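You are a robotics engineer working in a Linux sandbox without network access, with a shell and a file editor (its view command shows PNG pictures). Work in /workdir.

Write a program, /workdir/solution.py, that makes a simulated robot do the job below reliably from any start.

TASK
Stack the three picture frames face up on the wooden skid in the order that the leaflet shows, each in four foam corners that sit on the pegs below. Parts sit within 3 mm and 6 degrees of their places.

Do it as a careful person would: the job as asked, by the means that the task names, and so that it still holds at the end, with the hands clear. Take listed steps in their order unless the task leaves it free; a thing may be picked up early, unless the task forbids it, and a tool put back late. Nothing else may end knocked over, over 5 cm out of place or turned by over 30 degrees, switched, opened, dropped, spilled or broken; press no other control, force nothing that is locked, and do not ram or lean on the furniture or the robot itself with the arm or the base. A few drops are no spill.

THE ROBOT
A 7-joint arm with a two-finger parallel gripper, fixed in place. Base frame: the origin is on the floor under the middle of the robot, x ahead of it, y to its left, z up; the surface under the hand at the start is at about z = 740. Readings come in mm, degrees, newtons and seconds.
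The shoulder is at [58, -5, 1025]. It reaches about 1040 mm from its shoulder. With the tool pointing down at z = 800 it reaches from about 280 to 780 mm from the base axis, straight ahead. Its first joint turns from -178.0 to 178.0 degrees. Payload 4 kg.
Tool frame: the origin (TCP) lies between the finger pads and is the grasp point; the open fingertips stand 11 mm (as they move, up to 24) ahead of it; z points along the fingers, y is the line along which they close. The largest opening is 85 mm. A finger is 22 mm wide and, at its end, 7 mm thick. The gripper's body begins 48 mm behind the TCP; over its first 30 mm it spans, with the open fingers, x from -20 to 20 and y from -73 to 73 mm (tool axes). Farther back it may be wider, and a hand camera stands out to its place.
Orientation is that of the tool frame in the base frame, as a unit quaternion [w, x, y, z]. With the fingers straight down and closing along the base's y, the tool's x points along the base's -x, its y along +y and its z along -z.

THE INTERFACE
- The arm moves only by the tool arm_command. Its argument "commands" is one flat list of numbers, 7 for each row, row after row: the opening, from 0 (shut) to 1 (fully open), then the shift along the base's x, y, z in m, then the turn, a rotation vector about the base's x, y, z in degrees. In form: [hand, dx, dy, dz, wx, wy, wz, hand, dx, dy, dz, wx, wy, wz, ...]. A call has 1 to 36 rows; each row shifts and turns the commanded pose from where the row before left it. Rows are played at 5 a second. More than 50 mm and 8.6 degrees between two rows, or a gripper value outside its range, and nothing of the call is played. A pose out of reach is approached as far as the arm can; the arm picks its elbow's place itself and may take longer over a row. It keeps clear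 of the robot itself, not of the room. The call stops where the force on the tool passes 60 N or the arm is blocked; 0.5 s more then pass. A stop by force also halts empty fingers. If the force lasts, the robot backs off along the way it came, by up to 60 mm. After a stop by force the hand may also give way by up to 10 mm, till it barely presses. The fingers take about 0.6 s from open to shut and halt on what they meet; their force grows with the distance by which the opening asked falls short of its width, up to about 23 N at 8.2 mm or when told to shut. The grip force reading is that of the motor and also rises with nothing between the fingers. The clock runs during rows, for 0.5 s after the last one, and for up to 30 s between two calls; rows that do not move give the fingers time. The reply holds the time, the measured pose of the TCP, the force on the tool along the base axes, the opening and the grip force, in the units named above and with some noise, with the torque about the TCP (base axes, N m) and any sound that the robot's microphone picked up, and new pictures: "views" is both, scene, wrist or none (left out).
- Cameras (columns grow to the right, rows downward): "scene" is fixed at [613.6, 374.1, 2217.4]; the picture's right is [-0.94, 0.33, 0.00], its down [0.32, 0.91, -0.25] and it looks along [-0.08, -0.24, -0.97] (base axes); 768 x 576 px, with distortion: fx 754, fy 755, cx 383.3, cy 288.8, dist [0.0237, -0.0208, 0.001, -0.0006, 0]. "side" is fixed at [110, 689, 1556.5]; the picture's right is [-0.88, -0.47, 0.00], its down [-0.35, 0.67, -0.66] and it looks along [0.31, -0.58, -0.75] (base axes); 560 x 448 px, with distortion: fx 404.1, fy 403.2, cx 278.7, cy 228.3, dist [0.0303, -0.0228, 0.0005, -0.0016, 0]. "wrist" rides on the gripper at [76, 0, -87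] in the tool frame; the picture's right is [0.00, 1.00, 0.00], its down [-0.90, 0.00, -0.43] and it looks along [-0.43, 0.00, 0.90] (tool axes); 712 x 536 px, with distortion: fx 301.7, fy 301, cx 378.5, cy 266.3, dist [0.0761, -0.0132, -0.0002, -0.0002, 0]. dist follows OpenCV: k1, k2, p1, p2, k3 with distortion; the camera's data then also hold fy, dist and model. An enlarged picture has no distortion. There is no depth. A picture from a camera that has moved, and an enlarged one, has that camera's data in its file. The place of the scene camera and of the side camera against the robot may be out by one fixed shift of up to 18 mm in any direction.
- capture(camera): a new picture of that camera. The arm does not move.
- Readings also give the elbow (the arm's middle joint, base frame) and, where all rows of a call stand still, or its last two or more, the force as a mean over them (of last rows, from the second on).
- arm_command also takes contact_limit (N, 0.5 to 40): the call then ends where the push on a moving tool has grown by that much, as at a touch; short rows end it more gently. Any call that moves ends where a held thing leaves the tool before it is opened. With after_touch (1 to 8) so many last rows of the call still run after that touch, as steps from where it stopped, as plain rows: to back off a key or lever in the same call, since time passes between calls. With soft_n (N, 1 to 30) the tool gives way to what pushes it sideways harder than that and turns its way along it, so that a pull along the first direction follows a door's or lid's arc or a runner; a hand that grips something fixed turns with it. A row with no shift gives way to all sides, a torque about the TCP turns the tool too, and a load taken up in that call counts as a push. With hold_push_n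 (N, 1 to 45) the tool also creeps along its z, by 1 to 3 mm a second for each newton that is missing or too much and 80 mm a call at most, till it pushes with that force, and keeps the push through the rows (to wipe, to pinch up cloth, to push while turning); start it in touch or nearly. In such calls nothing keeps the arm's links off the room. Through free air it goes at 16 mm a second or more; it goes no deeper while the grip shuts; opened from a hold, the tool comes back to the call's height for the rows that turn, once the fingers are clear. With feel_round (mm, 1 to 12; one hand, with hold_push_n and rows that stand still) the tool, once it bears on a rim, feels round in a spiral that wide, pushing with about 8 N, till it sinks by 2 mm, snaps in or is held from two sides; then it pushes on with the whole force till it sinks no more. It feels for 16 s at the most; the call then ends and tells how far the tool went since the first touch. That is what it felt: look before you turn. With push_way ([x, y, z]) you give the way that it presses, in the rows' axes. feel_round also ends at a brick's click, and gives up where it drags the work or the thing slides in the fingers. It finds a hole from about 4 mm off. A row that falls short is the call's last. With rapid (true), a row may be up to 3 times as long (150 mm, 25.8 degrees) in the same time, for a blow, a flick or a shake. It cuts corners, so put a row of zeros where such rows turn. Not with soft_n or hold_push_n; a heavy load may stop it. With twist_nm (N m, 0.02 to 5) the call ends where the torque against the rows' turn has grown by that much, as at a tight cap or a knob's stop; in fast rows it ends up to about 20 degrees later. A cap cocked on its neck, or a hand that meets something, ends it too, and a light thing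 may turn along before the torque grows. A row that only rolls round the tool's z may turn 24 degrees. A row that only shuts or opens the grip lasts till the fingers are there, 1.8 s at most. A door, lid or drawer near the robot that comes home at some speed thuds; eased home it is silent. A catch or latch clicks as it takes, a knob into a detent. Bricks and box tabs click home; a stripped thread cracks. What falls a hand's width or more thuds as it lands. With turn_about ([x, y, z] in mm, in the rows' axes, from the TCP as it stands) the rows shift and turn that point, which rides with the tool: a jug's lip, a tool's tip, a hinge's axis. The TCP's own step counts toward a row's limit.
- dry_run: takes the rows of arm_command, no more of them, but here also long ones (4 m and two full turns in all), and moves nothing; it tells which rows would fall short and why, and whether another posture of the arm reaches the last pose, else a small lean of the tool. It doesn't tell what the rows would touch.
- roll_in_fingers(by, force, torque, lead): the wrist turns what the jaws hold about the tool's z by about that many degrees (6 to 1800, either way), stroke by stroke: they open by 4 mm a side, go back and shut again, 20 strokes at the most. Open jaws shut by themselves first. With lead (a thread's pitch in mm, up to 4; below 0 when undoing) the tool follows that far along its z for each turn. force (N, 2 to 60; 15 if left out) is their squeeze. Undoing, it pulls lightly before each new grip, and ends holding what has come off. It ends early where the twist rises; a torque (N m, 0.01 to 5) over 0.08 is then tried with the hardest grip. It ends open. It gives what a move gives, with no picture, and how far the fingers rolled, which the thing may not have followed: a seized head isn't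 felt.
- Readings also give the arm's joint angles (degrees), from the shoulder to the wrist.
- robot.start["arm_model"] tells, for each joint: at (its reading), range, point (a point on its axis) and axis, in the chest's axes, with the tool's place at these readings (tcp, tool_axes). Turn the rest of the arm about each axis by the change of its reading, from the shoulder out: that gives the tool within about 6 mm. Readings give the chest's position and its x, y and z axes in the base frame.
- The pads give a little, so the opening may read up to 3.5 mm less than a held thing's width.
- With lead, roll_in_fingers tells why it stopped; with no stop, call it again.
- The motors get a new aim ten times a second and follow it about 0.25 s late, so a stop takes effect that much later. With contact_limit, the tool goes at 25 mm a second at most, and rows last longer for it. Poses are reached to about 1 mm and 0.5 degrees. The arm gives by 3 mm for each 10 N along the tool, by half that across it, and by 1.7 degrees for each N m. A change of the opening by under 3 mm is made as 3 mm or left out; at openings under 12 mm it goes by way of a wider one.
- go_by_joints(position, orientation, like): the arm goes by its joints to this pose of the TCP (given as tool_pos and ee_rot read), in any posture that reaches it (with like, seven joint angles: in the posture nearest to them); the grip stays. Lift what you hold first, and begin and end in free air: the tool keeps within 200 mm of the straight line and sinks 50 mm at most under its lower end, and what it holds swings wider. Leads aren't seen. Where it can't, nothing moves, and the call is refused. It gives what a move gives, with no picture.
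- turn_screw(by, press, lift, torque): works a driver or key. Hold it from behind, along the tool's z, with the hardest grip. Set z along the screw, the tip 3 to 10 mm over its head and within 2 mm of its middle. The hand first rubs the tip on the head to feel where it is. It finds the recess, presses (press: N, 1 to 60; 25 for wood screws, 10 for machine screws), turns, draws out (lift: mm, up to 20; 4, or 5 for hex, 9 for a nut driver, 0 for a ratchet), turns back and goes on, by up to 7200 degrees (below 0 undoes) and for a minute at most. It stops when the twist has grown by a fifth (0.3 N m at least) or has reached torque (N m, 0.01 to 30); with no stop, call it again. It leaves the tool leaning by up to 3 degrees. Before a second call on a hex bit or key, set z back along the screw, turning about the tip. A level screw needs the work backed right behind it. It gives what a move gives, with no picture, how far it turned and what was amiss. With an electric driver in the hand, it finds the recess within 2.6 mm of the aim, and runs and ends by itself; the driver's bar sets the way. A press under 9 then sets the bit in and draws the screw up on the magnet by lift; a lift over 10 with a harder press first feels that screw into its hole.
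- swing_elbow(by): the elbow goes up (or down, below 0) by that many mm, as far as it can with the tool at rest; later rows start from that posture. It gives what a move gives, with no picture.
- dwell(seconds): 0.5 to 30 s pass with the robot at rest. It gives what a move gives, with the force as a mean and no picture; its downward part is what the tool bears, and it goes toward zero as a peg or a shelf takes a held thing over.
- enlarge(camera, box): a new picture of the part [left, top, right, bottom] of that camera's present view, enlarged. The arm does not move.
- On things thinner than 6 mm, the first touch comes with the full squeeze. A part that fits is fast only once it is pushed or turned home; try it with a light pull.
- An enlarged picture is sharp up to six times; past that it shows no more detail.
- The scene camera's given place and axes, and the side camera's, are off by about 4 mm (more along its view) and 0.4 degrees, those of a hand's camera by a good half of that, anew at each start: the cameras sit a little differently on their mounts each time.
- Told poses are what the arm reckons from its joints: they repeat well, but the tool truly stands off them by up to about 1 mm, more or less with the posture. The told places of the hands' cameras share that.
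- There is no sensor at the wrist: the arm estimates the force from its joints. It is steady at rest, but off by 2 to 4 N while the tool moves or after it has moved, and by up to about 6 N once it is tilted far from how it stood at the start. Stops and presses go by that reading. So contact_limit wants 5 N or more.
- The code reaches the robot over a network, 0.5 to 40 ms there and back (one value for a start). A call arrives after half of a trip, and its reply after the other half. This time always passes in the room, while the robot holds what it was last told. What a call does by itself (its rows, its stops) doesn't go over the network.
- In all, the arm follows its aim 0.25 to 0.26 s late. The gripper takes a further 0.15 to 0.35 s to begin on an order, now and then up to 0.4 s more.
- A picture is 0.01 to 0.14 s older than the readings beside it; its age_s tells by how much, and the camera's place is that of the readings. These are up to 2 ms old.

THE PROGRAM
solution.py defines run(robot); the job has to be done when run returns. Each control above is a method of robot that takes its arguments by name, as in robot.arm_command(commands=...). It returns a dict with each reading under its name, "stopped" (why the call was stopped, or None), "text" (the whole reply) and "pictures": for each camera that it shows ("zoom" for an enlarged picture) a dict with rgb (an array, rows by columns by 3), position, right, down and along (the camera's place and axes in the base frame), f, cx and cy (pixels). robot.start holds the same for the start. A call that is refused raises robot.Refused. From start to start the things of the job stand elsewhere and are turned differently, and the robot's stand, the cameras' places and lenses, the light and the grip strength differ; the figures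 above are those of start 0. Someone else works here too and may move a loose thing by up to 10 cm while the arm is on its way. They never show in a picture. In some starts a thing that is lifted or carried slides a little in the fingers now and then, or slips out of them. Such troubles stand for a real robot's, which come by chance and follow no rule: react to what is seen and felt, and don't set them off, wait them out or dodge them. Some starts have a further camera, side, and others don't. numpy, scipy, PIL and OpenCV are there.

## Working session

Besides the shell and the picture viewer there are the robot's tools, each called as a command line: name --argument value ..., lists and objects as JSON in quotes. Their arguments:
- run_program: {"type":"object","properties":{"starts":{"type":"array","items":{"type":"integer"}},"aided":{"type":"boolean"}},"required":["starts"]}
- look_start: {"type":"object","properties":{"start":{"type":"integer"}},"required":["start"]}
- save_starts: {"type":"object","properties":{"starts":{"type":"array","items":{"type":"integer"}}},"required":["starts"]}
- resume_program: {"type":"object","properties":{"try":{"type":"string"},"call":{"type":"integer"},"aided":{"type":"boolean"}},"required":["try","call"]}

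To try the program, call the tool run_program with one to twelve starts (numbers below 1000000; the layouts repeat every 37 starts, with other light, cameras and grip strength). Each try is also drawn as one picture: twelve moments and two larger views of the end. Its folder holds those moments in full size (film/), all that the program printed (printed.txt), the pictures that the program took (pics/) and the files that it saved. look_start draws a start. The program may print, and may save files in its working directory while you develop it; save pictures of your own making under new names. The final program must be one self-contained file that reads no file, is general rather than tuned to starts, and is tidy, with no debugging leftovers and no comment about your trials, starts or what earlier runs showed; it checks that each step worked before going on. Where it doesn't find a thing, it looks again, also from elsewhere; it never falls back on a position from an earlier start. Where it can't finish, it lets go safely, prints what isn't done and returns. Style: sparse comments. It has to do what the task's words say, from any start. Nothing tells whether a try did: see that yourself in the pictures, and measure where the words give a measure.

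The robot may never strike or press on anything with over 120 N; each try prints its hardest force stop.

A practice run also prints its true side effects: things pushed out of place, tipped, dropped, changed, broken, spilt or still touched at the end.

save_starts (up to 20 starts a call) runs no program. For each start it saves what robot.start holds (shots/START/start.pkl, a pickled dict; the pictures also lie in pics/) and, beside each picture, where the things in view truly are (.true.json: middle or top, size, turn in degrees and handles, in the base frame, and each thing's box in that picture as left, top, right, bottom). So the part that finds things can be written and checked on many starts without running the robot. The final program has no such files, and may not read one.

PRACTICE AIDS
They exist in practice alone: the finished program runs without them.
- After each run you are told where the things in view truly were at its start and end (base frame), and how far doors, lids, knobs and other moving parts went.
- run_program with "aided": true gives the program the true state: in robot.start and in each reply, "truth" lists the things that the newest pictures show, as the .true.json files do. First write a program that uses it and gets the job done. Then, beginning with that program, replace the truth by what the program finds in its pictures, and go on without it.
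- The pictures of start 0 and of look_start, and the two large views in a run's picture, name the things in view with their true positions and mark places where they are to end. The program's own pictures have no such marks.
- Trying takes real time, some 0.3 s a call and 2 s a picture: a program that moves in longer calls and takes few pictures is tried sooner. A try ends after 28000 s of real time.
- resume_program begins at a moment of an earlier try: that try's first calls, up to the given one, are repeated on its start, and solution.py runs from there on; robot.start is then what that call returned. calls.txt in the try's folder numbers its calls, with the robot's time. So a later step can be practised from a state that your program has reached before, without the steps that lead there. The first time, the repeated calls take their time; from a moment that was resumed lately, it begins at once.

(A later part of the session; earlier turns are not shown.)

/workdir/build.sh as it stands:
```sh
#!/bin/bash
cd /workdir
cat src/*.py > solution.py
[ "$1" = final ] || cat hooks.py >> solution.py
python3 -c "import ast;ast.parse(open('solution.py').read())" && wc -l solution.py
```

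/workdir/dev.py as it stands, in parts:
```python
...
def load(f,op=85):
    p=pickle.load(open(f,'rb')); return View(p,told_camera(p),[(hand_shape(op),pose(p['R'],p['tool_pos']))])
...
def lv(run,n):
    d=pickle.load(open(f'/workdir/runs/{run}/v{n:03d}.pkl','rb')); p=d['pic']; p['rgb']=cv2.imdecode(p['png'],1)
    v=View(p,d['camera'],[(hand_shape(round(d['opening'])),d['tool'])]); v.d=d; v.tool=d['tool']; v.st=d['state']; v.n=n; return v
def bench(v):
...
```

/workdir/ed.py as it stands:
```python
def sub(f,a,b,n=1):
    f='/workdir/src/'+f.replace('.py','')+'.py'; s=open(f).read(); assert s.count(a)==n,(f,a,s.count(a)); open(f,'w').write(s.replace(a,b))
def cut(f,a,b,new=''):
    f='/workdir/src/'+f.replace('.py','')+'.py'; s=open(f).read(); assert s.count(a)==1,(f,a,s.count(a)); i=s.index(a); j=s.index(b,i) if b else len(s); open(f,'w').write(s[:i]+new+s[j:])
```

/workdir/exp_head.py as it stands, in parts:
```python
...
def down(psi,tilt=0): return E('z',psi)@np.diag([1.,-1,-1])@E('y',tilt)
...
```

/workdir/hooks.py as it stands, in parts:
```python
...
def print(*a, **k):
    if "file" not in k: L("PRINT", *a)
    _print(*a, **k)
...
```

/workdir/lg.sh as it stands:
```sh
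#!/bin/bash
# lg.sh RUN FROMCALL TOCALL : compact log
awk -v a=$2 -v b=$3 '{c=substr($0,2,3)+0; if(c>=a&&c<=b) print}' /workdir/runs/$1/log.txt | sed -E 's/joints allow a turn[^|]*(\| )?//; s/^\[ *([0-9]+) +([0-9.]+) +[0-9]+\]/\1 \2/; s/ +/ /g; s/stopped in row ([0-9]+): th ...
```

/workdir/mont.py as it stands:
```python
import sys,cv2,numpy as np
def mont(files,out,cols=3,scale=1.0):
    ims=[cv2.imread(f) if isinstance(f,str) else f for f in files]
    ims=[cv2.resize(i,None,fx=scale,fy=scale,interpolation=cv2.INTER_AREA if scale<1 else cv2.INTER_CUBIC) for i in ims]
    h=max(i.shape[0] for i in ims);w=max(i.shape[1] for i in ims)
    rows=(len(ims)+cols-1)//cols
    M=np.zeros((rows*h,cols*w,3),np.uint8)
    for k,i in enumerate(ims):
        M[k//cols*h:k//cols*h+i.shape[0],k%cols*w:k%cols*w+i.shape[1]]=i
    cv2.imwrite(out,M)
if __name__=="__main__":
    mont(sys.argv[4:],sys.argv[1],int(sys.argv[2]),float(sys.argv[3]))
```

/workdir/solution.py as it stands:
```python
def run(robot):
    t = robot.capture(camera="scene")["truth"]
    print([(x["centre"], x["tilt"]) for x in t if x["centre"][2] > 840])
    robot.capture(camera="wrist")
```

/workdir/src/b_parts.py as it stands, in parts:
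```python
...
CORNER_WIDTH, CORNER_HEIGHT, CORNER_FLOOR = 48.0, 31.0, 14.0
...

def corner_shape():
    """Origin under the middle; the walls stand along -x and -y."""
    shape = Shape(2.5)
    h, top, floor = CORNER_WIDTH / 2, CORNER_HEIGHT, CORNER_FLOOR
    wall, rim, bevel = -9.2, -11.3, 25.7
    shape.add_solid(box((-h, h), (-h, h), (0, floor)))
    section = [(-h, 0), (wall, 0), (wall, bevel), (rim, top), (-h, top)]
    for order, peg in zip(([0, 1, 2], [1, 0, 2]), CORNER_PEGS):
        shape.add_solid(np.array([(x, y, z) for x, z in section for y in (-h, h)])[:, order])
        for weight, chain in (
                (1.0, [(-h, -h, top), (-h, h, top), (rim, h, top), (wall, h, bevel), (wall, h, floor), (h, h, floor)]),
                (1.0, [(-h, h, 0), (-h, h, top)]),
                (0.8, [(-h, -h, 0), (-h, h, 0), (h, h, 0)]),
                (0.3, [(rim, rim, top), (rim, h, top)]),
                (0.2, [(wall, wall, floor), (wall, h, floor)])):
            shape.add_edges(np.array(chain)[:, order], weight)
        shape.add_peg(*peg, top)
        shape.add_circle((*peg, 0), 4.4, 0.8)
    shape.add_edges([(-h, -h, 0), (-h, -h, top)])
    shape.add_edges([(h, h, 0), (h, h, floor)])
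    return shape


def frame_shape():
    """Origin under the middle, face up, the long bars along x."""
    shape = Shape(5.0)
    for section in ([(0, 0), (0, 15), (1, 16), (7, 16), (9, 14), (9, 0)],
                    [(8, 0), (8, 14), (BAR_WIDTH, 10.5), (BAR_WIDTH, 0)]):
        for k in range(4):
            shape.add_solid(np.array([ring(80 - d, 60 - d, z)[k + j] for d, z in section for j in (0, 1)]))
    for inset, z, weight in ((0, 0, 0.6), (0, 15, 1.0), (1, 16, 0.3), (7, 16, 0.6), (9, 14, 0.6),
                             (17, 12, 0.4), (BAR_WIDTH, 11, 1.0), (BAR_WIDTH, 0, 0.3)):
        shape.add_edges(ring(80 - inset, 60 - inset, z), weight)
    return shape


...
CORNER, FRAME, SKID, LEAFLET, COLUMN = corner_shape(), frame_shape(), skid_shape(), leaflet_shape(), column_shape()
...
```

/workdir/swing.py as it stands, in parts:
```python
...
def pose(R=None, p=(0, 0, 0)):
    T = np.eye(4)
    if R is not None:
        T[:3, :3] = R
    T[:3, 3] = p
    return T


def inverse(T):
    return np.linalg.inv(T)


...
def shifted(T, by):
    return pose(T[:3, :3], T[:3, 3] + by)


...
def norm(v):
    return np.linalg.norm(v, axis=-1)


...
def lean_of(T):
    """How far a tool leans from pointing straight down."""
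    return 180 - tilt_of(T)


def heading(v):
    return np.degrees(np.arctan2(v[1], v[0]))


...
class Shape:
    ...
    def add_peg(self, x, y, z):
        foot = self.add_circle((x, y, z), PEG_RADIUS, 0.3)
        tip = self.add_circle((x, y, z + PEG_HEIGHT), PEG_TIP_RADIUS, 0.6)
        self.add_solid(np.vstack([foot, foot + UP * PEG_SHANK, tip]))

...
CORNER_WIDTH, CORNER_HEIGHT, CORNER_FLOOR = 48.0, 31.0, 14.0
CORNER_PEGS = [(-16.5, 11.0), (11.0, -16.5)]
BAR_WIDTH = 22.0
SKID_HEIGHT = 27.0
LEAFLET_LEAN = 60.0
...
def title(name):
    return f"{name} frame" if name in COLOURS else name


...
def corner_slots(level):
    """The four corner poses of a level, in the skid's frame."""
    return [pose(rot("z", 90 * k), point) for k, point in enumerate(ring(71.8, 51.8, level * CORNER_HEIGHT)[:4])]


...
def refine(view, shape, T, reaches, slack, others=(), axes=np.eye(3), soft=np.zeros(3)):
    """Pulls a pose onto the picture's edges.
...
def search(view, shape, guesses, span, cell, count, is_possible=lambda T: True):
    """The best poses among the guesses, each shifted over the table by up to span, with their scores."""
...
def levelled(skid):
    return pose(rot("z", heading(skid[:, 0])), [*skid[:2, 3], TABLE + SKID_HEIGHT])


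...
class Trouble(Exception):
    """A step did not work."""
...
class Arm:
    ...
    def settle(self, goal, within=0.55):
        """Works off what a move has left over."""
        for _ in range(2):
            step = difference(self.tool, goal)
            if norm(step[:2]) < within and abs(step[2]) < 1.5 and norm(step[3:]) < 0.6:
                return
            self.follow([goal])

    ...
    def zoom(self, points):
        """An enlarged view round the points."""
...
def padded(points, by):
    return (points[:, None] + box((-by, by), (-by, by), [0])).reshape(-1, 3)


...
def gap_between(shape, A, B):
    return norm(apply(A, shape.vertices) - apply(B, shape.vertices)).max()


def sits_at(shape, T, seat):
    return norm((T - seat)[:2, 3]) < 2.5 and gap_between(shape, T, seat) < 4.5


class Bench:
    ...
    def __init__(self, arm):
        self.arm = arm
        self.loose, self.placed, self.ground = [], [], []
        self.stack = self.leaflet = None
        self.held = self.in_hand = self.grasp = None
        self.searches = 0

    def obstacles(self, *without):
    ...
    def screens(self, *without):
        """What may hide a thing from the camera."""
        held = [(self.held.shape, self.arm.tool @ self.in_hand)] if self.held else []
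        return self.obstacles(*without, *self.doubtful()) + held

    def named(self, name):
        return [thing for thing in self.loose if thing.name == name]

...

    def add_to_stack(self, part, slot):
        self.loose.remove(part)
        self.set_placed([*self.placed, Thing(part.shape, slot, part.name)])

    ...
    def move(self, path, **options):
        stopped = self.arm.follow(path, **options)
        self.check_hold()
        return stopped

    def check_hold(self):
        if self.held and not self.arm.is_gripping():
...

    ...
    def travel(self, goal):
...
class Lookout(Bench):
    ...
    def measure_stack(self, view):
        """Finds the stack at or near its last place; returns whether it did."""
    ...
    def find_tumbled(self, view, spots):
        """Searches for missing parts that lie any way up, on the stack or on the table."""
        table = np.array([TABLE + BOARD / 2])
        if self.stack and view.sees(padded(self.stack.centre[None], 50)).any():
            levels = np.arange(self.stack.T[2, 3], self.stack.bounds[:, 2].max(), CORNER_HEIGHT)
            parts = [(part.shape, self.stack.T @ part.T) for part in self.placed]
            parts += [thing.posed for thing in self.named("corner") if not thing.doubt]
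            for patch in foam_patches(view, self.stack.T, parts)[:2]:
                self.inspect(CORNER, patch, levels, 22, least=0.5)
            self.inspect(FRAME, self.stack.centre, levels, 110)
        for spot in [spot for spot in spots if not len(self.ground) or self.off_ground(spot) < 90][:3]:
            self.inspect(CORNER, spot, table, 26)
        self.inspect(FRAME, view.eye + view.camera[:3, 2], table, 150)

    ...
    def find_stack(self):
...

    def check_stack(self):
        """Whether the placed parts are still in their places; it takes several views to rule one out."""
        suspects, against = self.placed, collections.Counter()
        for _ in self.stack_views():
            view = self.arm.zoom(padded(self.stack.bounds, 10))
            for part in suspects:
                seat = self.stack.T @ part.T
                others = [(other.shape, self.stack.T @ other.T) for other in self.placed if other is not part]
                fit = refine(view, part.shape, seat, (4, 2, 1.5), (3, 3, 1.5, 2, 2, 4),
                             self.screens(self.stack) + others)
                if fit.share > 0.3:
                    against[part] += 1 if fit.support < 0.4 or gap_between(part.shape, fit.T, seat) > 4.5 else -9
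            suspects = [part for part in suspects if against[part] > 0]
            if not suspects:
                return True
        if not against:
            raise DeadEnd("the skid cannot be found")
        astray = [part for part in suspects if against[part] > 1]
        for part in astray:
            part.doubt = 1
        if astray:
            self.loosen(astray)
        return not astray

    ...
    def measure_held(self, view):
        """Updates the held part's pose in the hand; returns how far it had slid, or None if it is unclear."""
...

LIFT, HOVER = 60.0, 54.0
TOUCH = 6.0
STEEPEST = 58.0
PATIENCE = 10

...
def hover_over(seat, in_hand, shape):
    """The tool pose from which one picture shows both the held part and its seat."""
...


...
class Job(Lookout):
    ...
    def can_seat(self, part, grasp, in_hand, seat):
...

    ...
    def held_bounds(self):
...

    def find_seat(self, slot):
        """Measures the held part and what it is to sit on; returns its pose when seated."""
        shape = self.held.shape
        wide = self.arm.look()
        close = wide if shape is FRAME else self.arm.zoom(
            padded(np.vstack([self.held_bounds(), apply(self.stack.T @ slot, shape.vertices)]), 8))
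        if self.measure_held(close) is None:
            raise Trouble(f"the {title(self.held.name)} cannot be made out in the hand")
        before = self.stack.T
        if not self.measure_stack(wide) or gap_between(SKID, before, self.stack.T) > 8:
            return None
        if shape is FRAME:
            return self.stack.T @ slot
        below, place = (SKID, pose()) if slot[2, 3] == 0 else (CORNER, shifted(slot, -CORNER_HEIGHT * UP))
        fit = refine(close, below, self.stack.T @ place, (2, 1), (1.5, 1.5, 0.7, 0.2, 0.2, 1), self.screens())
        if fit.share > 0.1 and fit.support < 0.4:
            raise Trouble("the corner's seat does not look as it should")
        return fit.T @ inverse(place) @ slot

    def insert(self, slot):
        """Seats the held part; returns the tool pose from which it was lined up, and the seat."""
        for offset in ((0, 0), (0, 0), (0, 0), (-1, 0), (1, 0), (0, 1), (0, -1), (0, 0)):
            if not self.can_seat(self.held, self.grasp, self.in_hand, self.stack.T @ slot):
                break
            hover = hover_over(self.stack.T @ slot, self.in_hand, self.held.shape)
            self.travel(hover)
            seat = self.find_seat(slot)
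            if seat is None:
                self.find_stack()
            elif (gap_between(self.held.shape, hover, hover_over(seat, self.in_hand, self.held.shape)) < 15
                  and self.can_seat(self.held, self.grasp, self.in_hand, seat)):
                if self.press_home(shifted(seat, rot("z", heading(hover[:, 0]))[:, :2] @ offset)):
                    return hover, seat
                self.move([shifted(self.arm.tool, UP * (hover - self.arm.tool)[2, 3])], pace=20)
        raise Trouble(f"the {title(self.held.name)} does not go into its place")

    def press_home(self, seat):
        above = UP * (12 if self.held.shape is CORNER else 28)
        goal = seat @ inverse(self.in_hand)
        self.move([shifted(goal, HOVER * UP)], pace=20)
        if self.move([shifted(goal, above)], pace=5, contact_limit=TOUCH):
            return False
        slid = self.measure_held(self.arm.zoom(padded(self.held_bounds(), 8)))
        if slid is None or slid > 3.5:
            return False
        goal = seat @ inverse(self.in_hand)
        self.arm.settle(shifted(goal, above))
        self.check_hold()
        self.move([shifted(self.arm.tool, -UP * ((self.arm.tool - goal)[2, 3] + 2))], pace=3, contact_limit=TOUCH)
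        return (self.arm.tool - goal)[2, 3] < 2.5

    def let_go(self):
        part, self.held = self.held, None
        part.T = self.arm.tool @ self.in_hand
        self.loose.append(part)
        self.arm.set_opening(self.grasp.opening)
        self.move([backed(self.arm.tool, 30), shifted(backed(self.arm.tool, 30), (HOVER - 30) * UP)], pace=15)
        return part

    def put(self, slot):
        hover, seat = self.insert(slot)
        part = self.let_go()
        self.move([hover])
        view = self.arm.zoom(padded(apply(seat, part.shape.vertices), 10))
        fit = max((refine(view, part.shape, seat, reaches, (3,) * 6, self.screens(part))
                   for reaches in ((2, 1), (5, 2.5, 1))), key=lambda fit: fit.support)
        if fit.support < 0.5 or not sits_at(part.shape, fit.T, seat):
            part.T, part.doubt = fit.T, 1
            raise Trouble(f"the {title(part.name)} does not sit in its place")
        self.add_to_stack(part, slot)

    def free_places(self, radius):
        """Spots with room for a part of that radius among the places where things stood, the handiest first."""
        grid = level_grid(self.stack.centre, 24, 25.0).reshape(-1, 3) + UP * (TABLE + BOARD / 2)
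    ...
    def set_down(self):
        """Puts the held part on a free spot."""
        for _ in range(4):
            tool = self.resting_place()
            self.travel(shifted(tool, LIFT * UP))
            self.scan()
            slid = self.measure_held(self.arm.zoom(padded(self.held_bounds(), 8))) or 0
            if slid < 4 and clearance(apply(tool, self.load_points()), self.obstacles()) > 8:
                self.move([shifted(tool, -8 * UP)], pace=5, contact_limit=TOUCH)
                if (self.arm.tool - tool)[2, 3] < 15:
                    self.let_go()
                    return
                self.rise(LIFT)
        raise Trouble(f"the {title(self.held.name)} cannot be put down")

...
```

```bash
cd /workdir && ./build.sh && cat > t31.py <<'EOF'
from dev import *
import re
np.set_printoptions(suppress=True,precision=2)
rows=[]
for run in ['012_start38','012_start44','012_start37','012_start39','012_start41','012_start43','013_start37','013_start39','013_start41','013_start43','014_start41','014_start45','014_start46','014_start49','015_start49','015_start52','015_start47']:
    L=open(f'runs/{run}/log.txt').read().split('\n')
    for i,l in enumerate(L):
        if '> add_to_stack <corner' in l and '< let_go' in L[i-2]:
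            j=i
            while '> press_home' not in L[j]: j-=1
            seat=np.array(re.search(r'press_home \[([^\]]*)\]',L[j]).group(1).split(),float)
            k=[x for x in L[j:i] if 'fit measure_held' in x][-1]
            n=int(re.search(r' v (\d+)',k).group(1)); est=np.array(re.search(r'share \S+ \[([^\]]*)\]',k).group(1).split(),float)
            d=pickle.load(open(f'runs/{run}/v{n:03d}.pkl','rb')); d0=pickle.load(open(f'runs/{run}/v{n-2:03d}.pkl','rb'))
            cs=lambda d:[np.array(x['centre']) for x in d['truth'] if 'corner' in x['name']]
            a=[c for c in cs(d) if norm(c-est-[0,0,19])<6]
            if seat[2]<780:
                sk=[x for x in d0['truth'] if 'skid' in x['name']]
                if not sk: continue
                S=pose(rot('z',heading(d['state']['stack'][:,0])),[*sk[0]['centre'][:2],767]); lo=[p for p in [(S@s)[:3,3] for s in corner_slots(0)] if norm(p-seat)<6]
            else: lo=[c+[0,0,12] for c in cs(d0) if norm(c-seat+[0,0,12])<6]
            if not a or not lo: continue
            err=(a[0]-[0,0,19]-lo[0])-(est-seat); X=rot('z',-heading(d['tool'][:,0]))
            Y=rot('z',-float(re.search(r'yaw (\S+)',L[j]).group(1)))
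            inward=(X@Y.T@[1,1,0])[:2]
            rows.append([*(X@err),round((seat[2]-767)/31),*np.sign(inward),lean_of(d['tool'])])
r=np.array(rows)
for nm,q in [('all',r),*[(f'lev{l}',r[r[:,3]==l]) for l in range(3)],('in+',r[r[:,4]>0]),('in-',r[r[:,4]<0]),('left',r[r[:,5]>0]),('right',r[r[:,5]<0]),('lean',r[r[:,6]>8])]:
    print(nm,len(q),'mean',q[:,:3].mean(0),'sd',q[:,:3].std(0))
EOF
python3 t31.py; cat > t32.py <<'EOF'
from dev import *
import re
np.set_printoptions(suppress=True,precision=2)
out=[]
for run in sorted(glob.glob('runs/016*')):
    run=run[5:]; L=open(f'runs/{run}/log.txt').read().split('\n')
    for n in sorted({int(re.search(r' v (\d+)',l).group(1)) for l in L if 'fit measure_stack' in l}):
        v=lv(run,n)
        if v.st['held'] in COLOURS:
            b=bench(v); b.measure_held(v); b.measure_stack(v)
            fits=[refine(v,CORNER,b.stack.T@p.T,(4,2,1.5),(3,3,1.5,2,2,4),b.screens()) for p in b.placed[-4:]]
            fits=[f for f in fits if f.share>.2]
            if fits: f=min(fits,key=lambda f:f.support); out.append((round(f.support,2),round(f.share,2),run[-2:],n))
print(len(out),sorted(out)[:16])
EOF
python3 t32.py
```

```text
1850 solution.py
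all 259 mean [0.47 0.11 0.52] sd [0.6  0.47 0.62]
lev0 124 mean [0.43 0.11 0.34] sd [0.58 0.51 0.56]
lev1 78 mean [0.54 0.1  0.73] sd [0.63 0.43 0.58]
lev2 57 mean [0.47 0.09 0.61] sd [0.58 0.45 0.69]
in+ 118 mean [0.21 0.03 0.31] sd [0.5  0.46 0.58]
in- 141 mean [0.7  0.17 0.69] sd [0.58 0.48 0.6 ]
left 136 mean [0.38 0.07 0.29] sd [0.6  0.41 0.55]
right 123 mean [0.58 0.14 0.78] sd [0.58 0.53 0.59]
lean 19 mean [0.31 0.02 0.49] sd [0.65 0.61 0.68]
39 [(0.06, np.float64(0.27), '80', 131), (0.07, np.float64(0.39), '80', 123), (0.08, np.float64(0.38), '80', 121), (0.09, np.float64(0.35), '80', 125), (0.09, np.float64(0.41), '80', 119), (0.12, np.float64(0.32), '80', 129), (0.14, np.float64(0.49), '80', 117), (0.15, np.float64(0.37), '80', 127), (0.18, np.float64(0.39), '80', 120), (0.54, np.float64(0.26), '79', 87), (0.54, np.float64(0.39), '84', 91), (0.57, np.float64(0.44), '75', 149), (0.58, np.float64(0.23), '80', 58), (0.58, np.float64(0.32), '81', 58), (0.6, np.float64(0.33), '79', 116), (0.61, np.float64(0.25), '80', 88)]
```

```bash
cd /workdir && cat > t33.py <<'EOF'
from dev import *
import re,dev
np.set_printoptions(suppress=True,precision=2)
src=open('src/b_parts.py').read(); src=src[src.index('def corner_shape'):src.index('def frame_shape')]
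def variant(dh,dt):
    s=src.replace('h, top, floor = CORNER_WIDTH / 2, CORNER_HEIGHT, CORNER_FLOOR',f'h, top, floor = CORNER_WIDTH / 2-{dh}, CORNER_HEIGHT-{dt}, CORNER_FLOOR').replace('shape.add_peg(*peg, top)','shape.add_peg(*peg, CORNER_HEIGHT)')
    g=dict(vars(dev)); exec(s,g); return g['corner_shape']()
V={k:variant(*k) for k in eval(sys.argv[1])}
rows=collections.defaultdict(list)
for run in ['012_start38','012_start44','012_start37','012_start39','012_start41','012_start43','013_start37','013_start39','013_start41','013_start43','014_start41','014_start45','014_start46','014_start49','015_start49','015_start52','015_start47']:
    L=open(f'runs/{run}/log.txt').read().split('\n')
    for i,l in enumerate(L):
        if '> add_to_stack <corner' in l and '< let_go' in L[i-2]:
            j=i
            while '> press_home' not in L[j]: j-=1
            seat=np.array(re.search(r'press_home \[([^\]]*)\]',L[j]).group(1).split(),float)
            k=[x for x in L[j:i] if 'fit measure_held' in x][-1]
            n=int(re.search(r' v (\d+)',k).group(1)); est=np.array(re.search(r'share \S+ \[([^\]]*)\]',k).group(1).split(),float)
            v,v1,v0=lv(run,n),lv(run,n-1),lv(run,n-2); d,d0=v.d,v0.d
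            cs=lambda d:[np.array(x['centre']) for x in d['truth'] if 'corner' in x['name']]
            a=[c for c in cs(d) if norm(c-est-[0,0,19])<6]
            if seat[2]<780:
                sk=[x for x in d0['truth'] if 'skid' in x['name']]
                if not sk: continue
                S=pose(rot('z',heading(d['state']['stack'][:,0])),[*sk[0]['centre'][:2],767]); lo=[p for p in [(S@s)[:3,3] for s in corner_slots(0)] if norm(p-seat)<6]
            else: lo=[c+[0,0,12] for c in cs(d0) if norm(c-seat+[0,0,12])<6]
            if not a or not lo: continue
            b=bench(v); X=rot('z',-heading(v.tool[:,0])); lev=round((seat[2]-767)/31)
            slot=min(corner_slots(lev),key=lambda s:norm((b.stack.T@s)[:3,3]-seat)); inward=(X@(b.stack.T@slot)[:3,:3]@[1,1,0])[:2]
            b1=bench(v1); b1.in_hand=b.in_hand; scr=b1.screens()
            for key,C in V.items():
                below,place=(SKID,pose()) if lev==0 else (C,shifted(slot,-31*UP))
                s=refine(v1,below,b.stack.T@place,(2,1),(1.5,1.5,.7,.2,.2,1),scr).T@inverse(place)@slot
                f=refine(v,C,v.tool@b.in_hand,(4,2,1),slack=(6,2,6,4,8,4),axes=v.tool[:3,:3],soft=b.grasp.soft)
                err=(a[0]-[0,0,19]-lo[0])-(f.T-s)[:3,3]
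                rows[key].append([*(X@err),lev,*np.sign(inward),f.support])
for key,r in rows.items():
    r=np.array(r); print(key,len(r),'mean',r[:,:3].mean(0),'sd',r[:,:3].std(0),'in+',r[r[:,4]>0,0].mean().round(2),'in-',r[r[:,4]<0,0].mean().round(2),'lev',[r[r[:,3]==l,0].mean().round(2).item() for l in range(3)],'sup',r[:,6].mean().round(3))
EOF
python3 t33.py "[(0,0),(.1,0),(.2,0),(.3,0)]" > /tmp/a.txt & python3 t33.py "[(0,.2),(.1,.2),(.2,.2),(.3,.3)]" > /tmp/b.txt; wait; cat /tmp/a.txt /tmp/b.txt
```

```text
(0, 0) 259 mean [0.47 0.11 0.42] sd [0.6  0.51 0.61] in+ 0.2 in- 0.69 lev [0.43, 0.51, 0.47] sup 0.718
(0.1, 0) 259 mean [0.28 0.11 0.29] sd [0.62 0.51 0.67] in+ 0.02 in- 0.5 lev [0.22, 0.37, 0.32] sup 0.719
(0.2, 0) 259 mean [0.11 0.11 0.16] sd [0.63 0.51 0.78] in+ -0.15 in- 0.32 lev [0.0, 0.23, 0.18] sup 0.72
(0.3, 0) 259 mean [-0.07  0.11 -0.01] sd [0.61 0.53 0.88] in+ -0.29 in- 0.12 lev [-0.22, 0.07, 0.07] sup 0.718
(0, 0.2) 259 mean [0.37 0.11 0.26] sd [0.6  0.51 0.63] in+ 0.14 in- 0.57 lev [0.34, 0.41, 0.39] sup 0.718
(0.1, 0.2) 259 mean [0.19 0.11 0.12] sd [0.61 0.51 0.7 ] in+ -0.03 in- 0.38 lev [0.12, 0.27, 0.24] sup 0.72
(0.2, 0.2) 259 mean [ 0.02  0.11 -0.03] sd [0.61 0.51 0.81] in+ -0.2 in- 0.19 lev [-0.09, 0.13, 0.1] sup 0.72
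(0.3, 0.3) 259 mean [-0.21  0.1  -0.32] sd [0.6  0.53 0.88] in+ -0.39 in- -0.06 lev [-0.35, -0.09, -0.06] sup 0.717
```

```bash
cd /workdir && cp -r src bak/src_07 && python3 - <<'EOF'
from ed import *
sub('b_parts','''    h, top, floor = CORNER_WIDTH / 2, CORNER_HEIGHT, CORNER_FLOOR
''','''    h, top, floor = CORNER_WIDTH / 2 - ROUNDING, CORNER_HEIGHT - ROUNDING, CORNER_FLOOR
''')
sub('b_parts','shape.add_peg(*peg, top)','shape.add_peg(*peg, CORNER_HEIGHT)')
sub('b_parts','''CORNER_PEGS = [(-16.5, 11.0), (11.0, -16.5)]
''','''CORNER_PEGS = [(-16.5, 11.0), (11.0, -16.5)]
ROUNDING = 0.2
''')
sub('g_bench','''    def add_to_stack(self, part, slot):
''','''    def stacked(self, *without):
        return [(part.shape, self.stack.T @ part.T) for part in self.placed if part not in without]

    def add_to_stack(self, part, slot):
''')
sub('g_bench','''            parts = [(part.shape, self.stack.T @ part.T) for part in self.placed]
            parts += [thing.posed for thing in self.named("corner") if not thing.doubt]
''','''            parts = self.stacked() + [thing.posed for thing in self.named("corner") if not thing.doubt]
''')
sub('g_bench','''                others = [(other.shape, self.stack.T @ other.T) for other in self.placed if other is not part]
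                fit = refine(view, part.shape, seat, (4, 2, 1.5), (3, 3, 1.5, 2, 2, 4),
                             self.screens(self.stack) + others)
                if fit.share > 0.3:
                    against[part] += 1 if fit.support < 0.4 or gap_between(part.shape, fit.T, seat) > 4.5 else -9
''','''                fit = self.fit_placed(view, part)
                if fit.share > 0.3:
                    against[part] += 1 if fit.support < 0.4 or gap_between(part.shape, fit.T, seat) > 4.5 else -9
''')
sub('g_bench','''    def check_stack(self):
''','''    def fit_placed(self, view, part):
        return refine(view, part.shape, self.stack.T @ part.T, (4, 2, 1.5), (3, 3, 1.5, 2, 2, 4),
                      self.screens(self.stack) + self.stacked(part))

    def check_stack(self):
''')
sub('g_bench','''        self.searches = 0
''','''        self.searches = self.presses = 0
''')
sub('h_job','''LIFT, HOVER = 60.0, 54.0
''','''LIFT, HOVER = 60.0, 54.0
JUST_OVER = {CORNER: 12.0, FRAME: 28.0}
AIMS = [(0, 0), (0, 0), (-1, 0), (1, 0), (0, 1), (0, -1)]
''')
sub('h_job','''        if shape is FRAME:
            return self.stack.T @ slot
''','''        if shape is FRAME:
            corners = [self.fit_placed(wide, part) for part in self.placed[-4:]]
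            if any(fit.share > 0.2 and fit.support < 0.25 for fit in corners):
                raise Trouble("a corner for the frame is out of its place")
            return self.stack.T @ slot
''')
cut('h_job','    def insert(self, slot):','    def let_go(self):','''    def insert(self, slot):
        """Seats the held part; returns the tool pose from which it was lined up, and the seat."""
        for _ in range(8):
            if not self.can_seat(self.held, self.grasp, self.in_hand, self.stack.T @ slot):
                break
            hover = hover_over(self.stack.T @ slot, self.in_hand, self.held.shape)
            self.travel(hover)
            seat = self.find_seat(slot)
            if seat is None:
                self.find_stack()
            elif (gap_between(self.held.shape, hover, hover_over(seat, self.in_hand, self.held.shape)) < 15
                  and self.can_seat(self.held, self.grasp, self.in_hand, seat)):
                seat = self.line_up(seat, slot)
                if seat is not None and self.press_home(seat):
                    return hover, seat
                self.move([shifted(self.arm.tool, UP * (hover - self.arm.tool)[2, 3])], pace=20)
        raise Trouble(f"the {title(self.held.name)} does not go into its place")

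    def line_up(self, seat, slot):
        """Lowers the held part to just over its seat and measures again; returns the seat unless the part slid."""
        shape, goal = self.held.shape, seat @ inverse(self.in_hand)
        self.move([shifted(goal, HOVER * UP)], pace=20)
        if self.move([shifted(goal, JUST_OVER[shape] * UP)], pace=5, contact_limit=TOUCH):
            return None
        view = self.held_view()
        slid = self.measure_held(view)
        if slid is None or slid > 3.5:
            return None
        if shape is FRAME:
            # A frame has play in its corners, so it is centred on the skid itself.
            fit = refine(view, SKID, levelled(self.stack.T), (3, 1.5), (8, 8, 0.5, 0.2, 0.2, 4),
                         self.screens(self.stack) + self.stacked())
            shift = (fit.T @ slot - seat)[:3, 3] * [1, 1, 0]
            if fit.support > 0.5 and norm(shift) < 2:
                return shifted(seat, shift)
        return seat

    def press_home(self, seat):
        """Whether the held part went all the way down. Presses that fail are followed by ones a little aside."""
        shape = self.held.shape
        aside = rot("z", heading(self.arm.tool[:, 0]))[:, :2] @ AIMS[self.presses % len(AIMS)]
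        goal = shifted(seat, aside) @ inverse(self.in_hand)
        self.presses += 1
        self.arm.settle(shifted(goal, JUST_OVER[shape] * UP))
        self.check_hold()
        self.move([shifted(self.arm.tool, -UP * ((self.arm.tool - goal)[2, 3] + 2))], pace=3, contact_limit=TOUCH)
        if (self.arm.tool - goal)[2, 3] > 2.5:
            return False
        self.measure_held(self.held_view())
        return sits_at(shape, self.arm.tool @ self.in_hand, seat)

''')
sub('h_job','''    def find_seat(self, slot):
''','''    def held_view(self):
        return self.arm.zoom(padded(self.held_bounds(), 8))

    def find_seat(self, slot):
''')
sub('h_job','slid = self.measure_held(self.arm.zoom(padded(self.held_bounds(), 8))) or 0','slid = self.measure_held(self.held_view()) or 0')
sub('h_job','''        self.add_to_stack(part, slot)

''','''        self.add_to_stack(part, slot)
        self.presses = 0

''')
EOF
python3 unused.py; ./lg.sh 016_start75 0 80 | grep -E "missing|\. (a|go)" | sed -E 's/ F \[.*//; s/<corner[^>]*>/c/g' | cut -c1-120 | head -40
```

```text
unused def run
longest 120
1 1.4 . a 4 [ 538.3 -68.4 1070.4]
2 15.2 . go_by 0 [ 526.4 -128.1 1051.8]
3 16.9 . a 6 [ 474.4 -250.6 1051.7]
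4 16.9 missing {'skid': 1, 'black': 1, 'red': 1, 'gold': 1, 'corner': 12} 
5 23.0 . a 8 [ 335.6 -396.8 1051.9]
7 23.0 missing {'skid': 1, 'black': 1, 'red': 1, 'gold': 1, 'corner': 12} 
8 30.1 . a 8 [ 151.7 -475.1 1052.2]
10 30.1 missing {'skid': 1, 'black': 1, 'red': 1, 'gold': 1, 'corner': 12} 
11 36.3 . a 8 [ -50.5 -470.8 1051.3]
12 38.3 . go_by 0 [ -50.2 -470.7 1051.2]
13 38.3 missing {'skid': 1, 'black': 1, 'red': 1, 'gold': 1, 'corner': 12} 
14 43.5 . a 8 [-232.9 -385.2 1052.4]
15 43.5 missing {'skid': 1, 'black': 1, 'red': 1, 'gold': 1, 'corner': 12} 
16 53.3 . a 29 [-112.2 -588.4 1051.6]
17 54.4 . a 3 [-112.4 -588.3 1090.6]
18 57.2 . go_by 0 [-112.3 -588.4 1090.6]
19 58.4 . a 3 [-112.6 -587. 1052.8]
24 58.4 missing {'skid': 1, 'black': 1, 'red': 1, 'gold': 1, 'corner': 12} 
25 113.6 . a 10 [ 141.9 -607.6 1051.6]
29 113.6 missing {'skid': 1, 'black': 1, 'red': 1, 'gold': 1, 'corner': 12} 
30 156.9 . a 10 [ 381.6 -521.4 1052.6]
34 156.9 missing {'skid': 1, 'black': 1, 'red': 1, 'gold': 1, 'corner': 12} 
35 194.4 . a 10 [ 565.2 -345.3 1052.2]
40 194.4 missing {'skid': 1, 'black': 1, 'red': 1, 'gold': 1, 'corner': 12} 
41 242.1 . a 10 [ 663. -109.8 1051.9]
53 242.1 missing {'skid': 1, 'black': 1, 'red': 1, 'gold': 1, 'corner': 6} NEW c c <corner [680.9 154.4 740.
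54 295.3 . a 10 [ 654.1 144.6 1052.1]
64 295.3 missing {'skid': 1, 'black': 1, 'red': 1, 'gold': 1, 'corner': 2} NEW c c <corner [568.4 75.7 744.2]
65 346.4 . a 10 [ 545. 374.5 1052.2]
66 348.4 . go_by 0 [ 544.5 374.2 1052.2]
73 348.4 missing {'black': 1, 'red': 1, 'gold': 1} GONE c NEW c <corner [266.1 305.8 736.4] yaw 119.2 t
74 386.9 . a 10 [ 351.4 539.5 1051.6]
78 386.9 missing {'gold': 1} NEW <black [198.8 457.6 745.6] yaw 41.7 tilt 0.4>
79 418.9 . a 10 [ 106. 610.3 1052.7]
80 418.9 missing {} NEW <gold [ 77.8 580.4 743.2] yaw 31.6 tilt 0.5>
```

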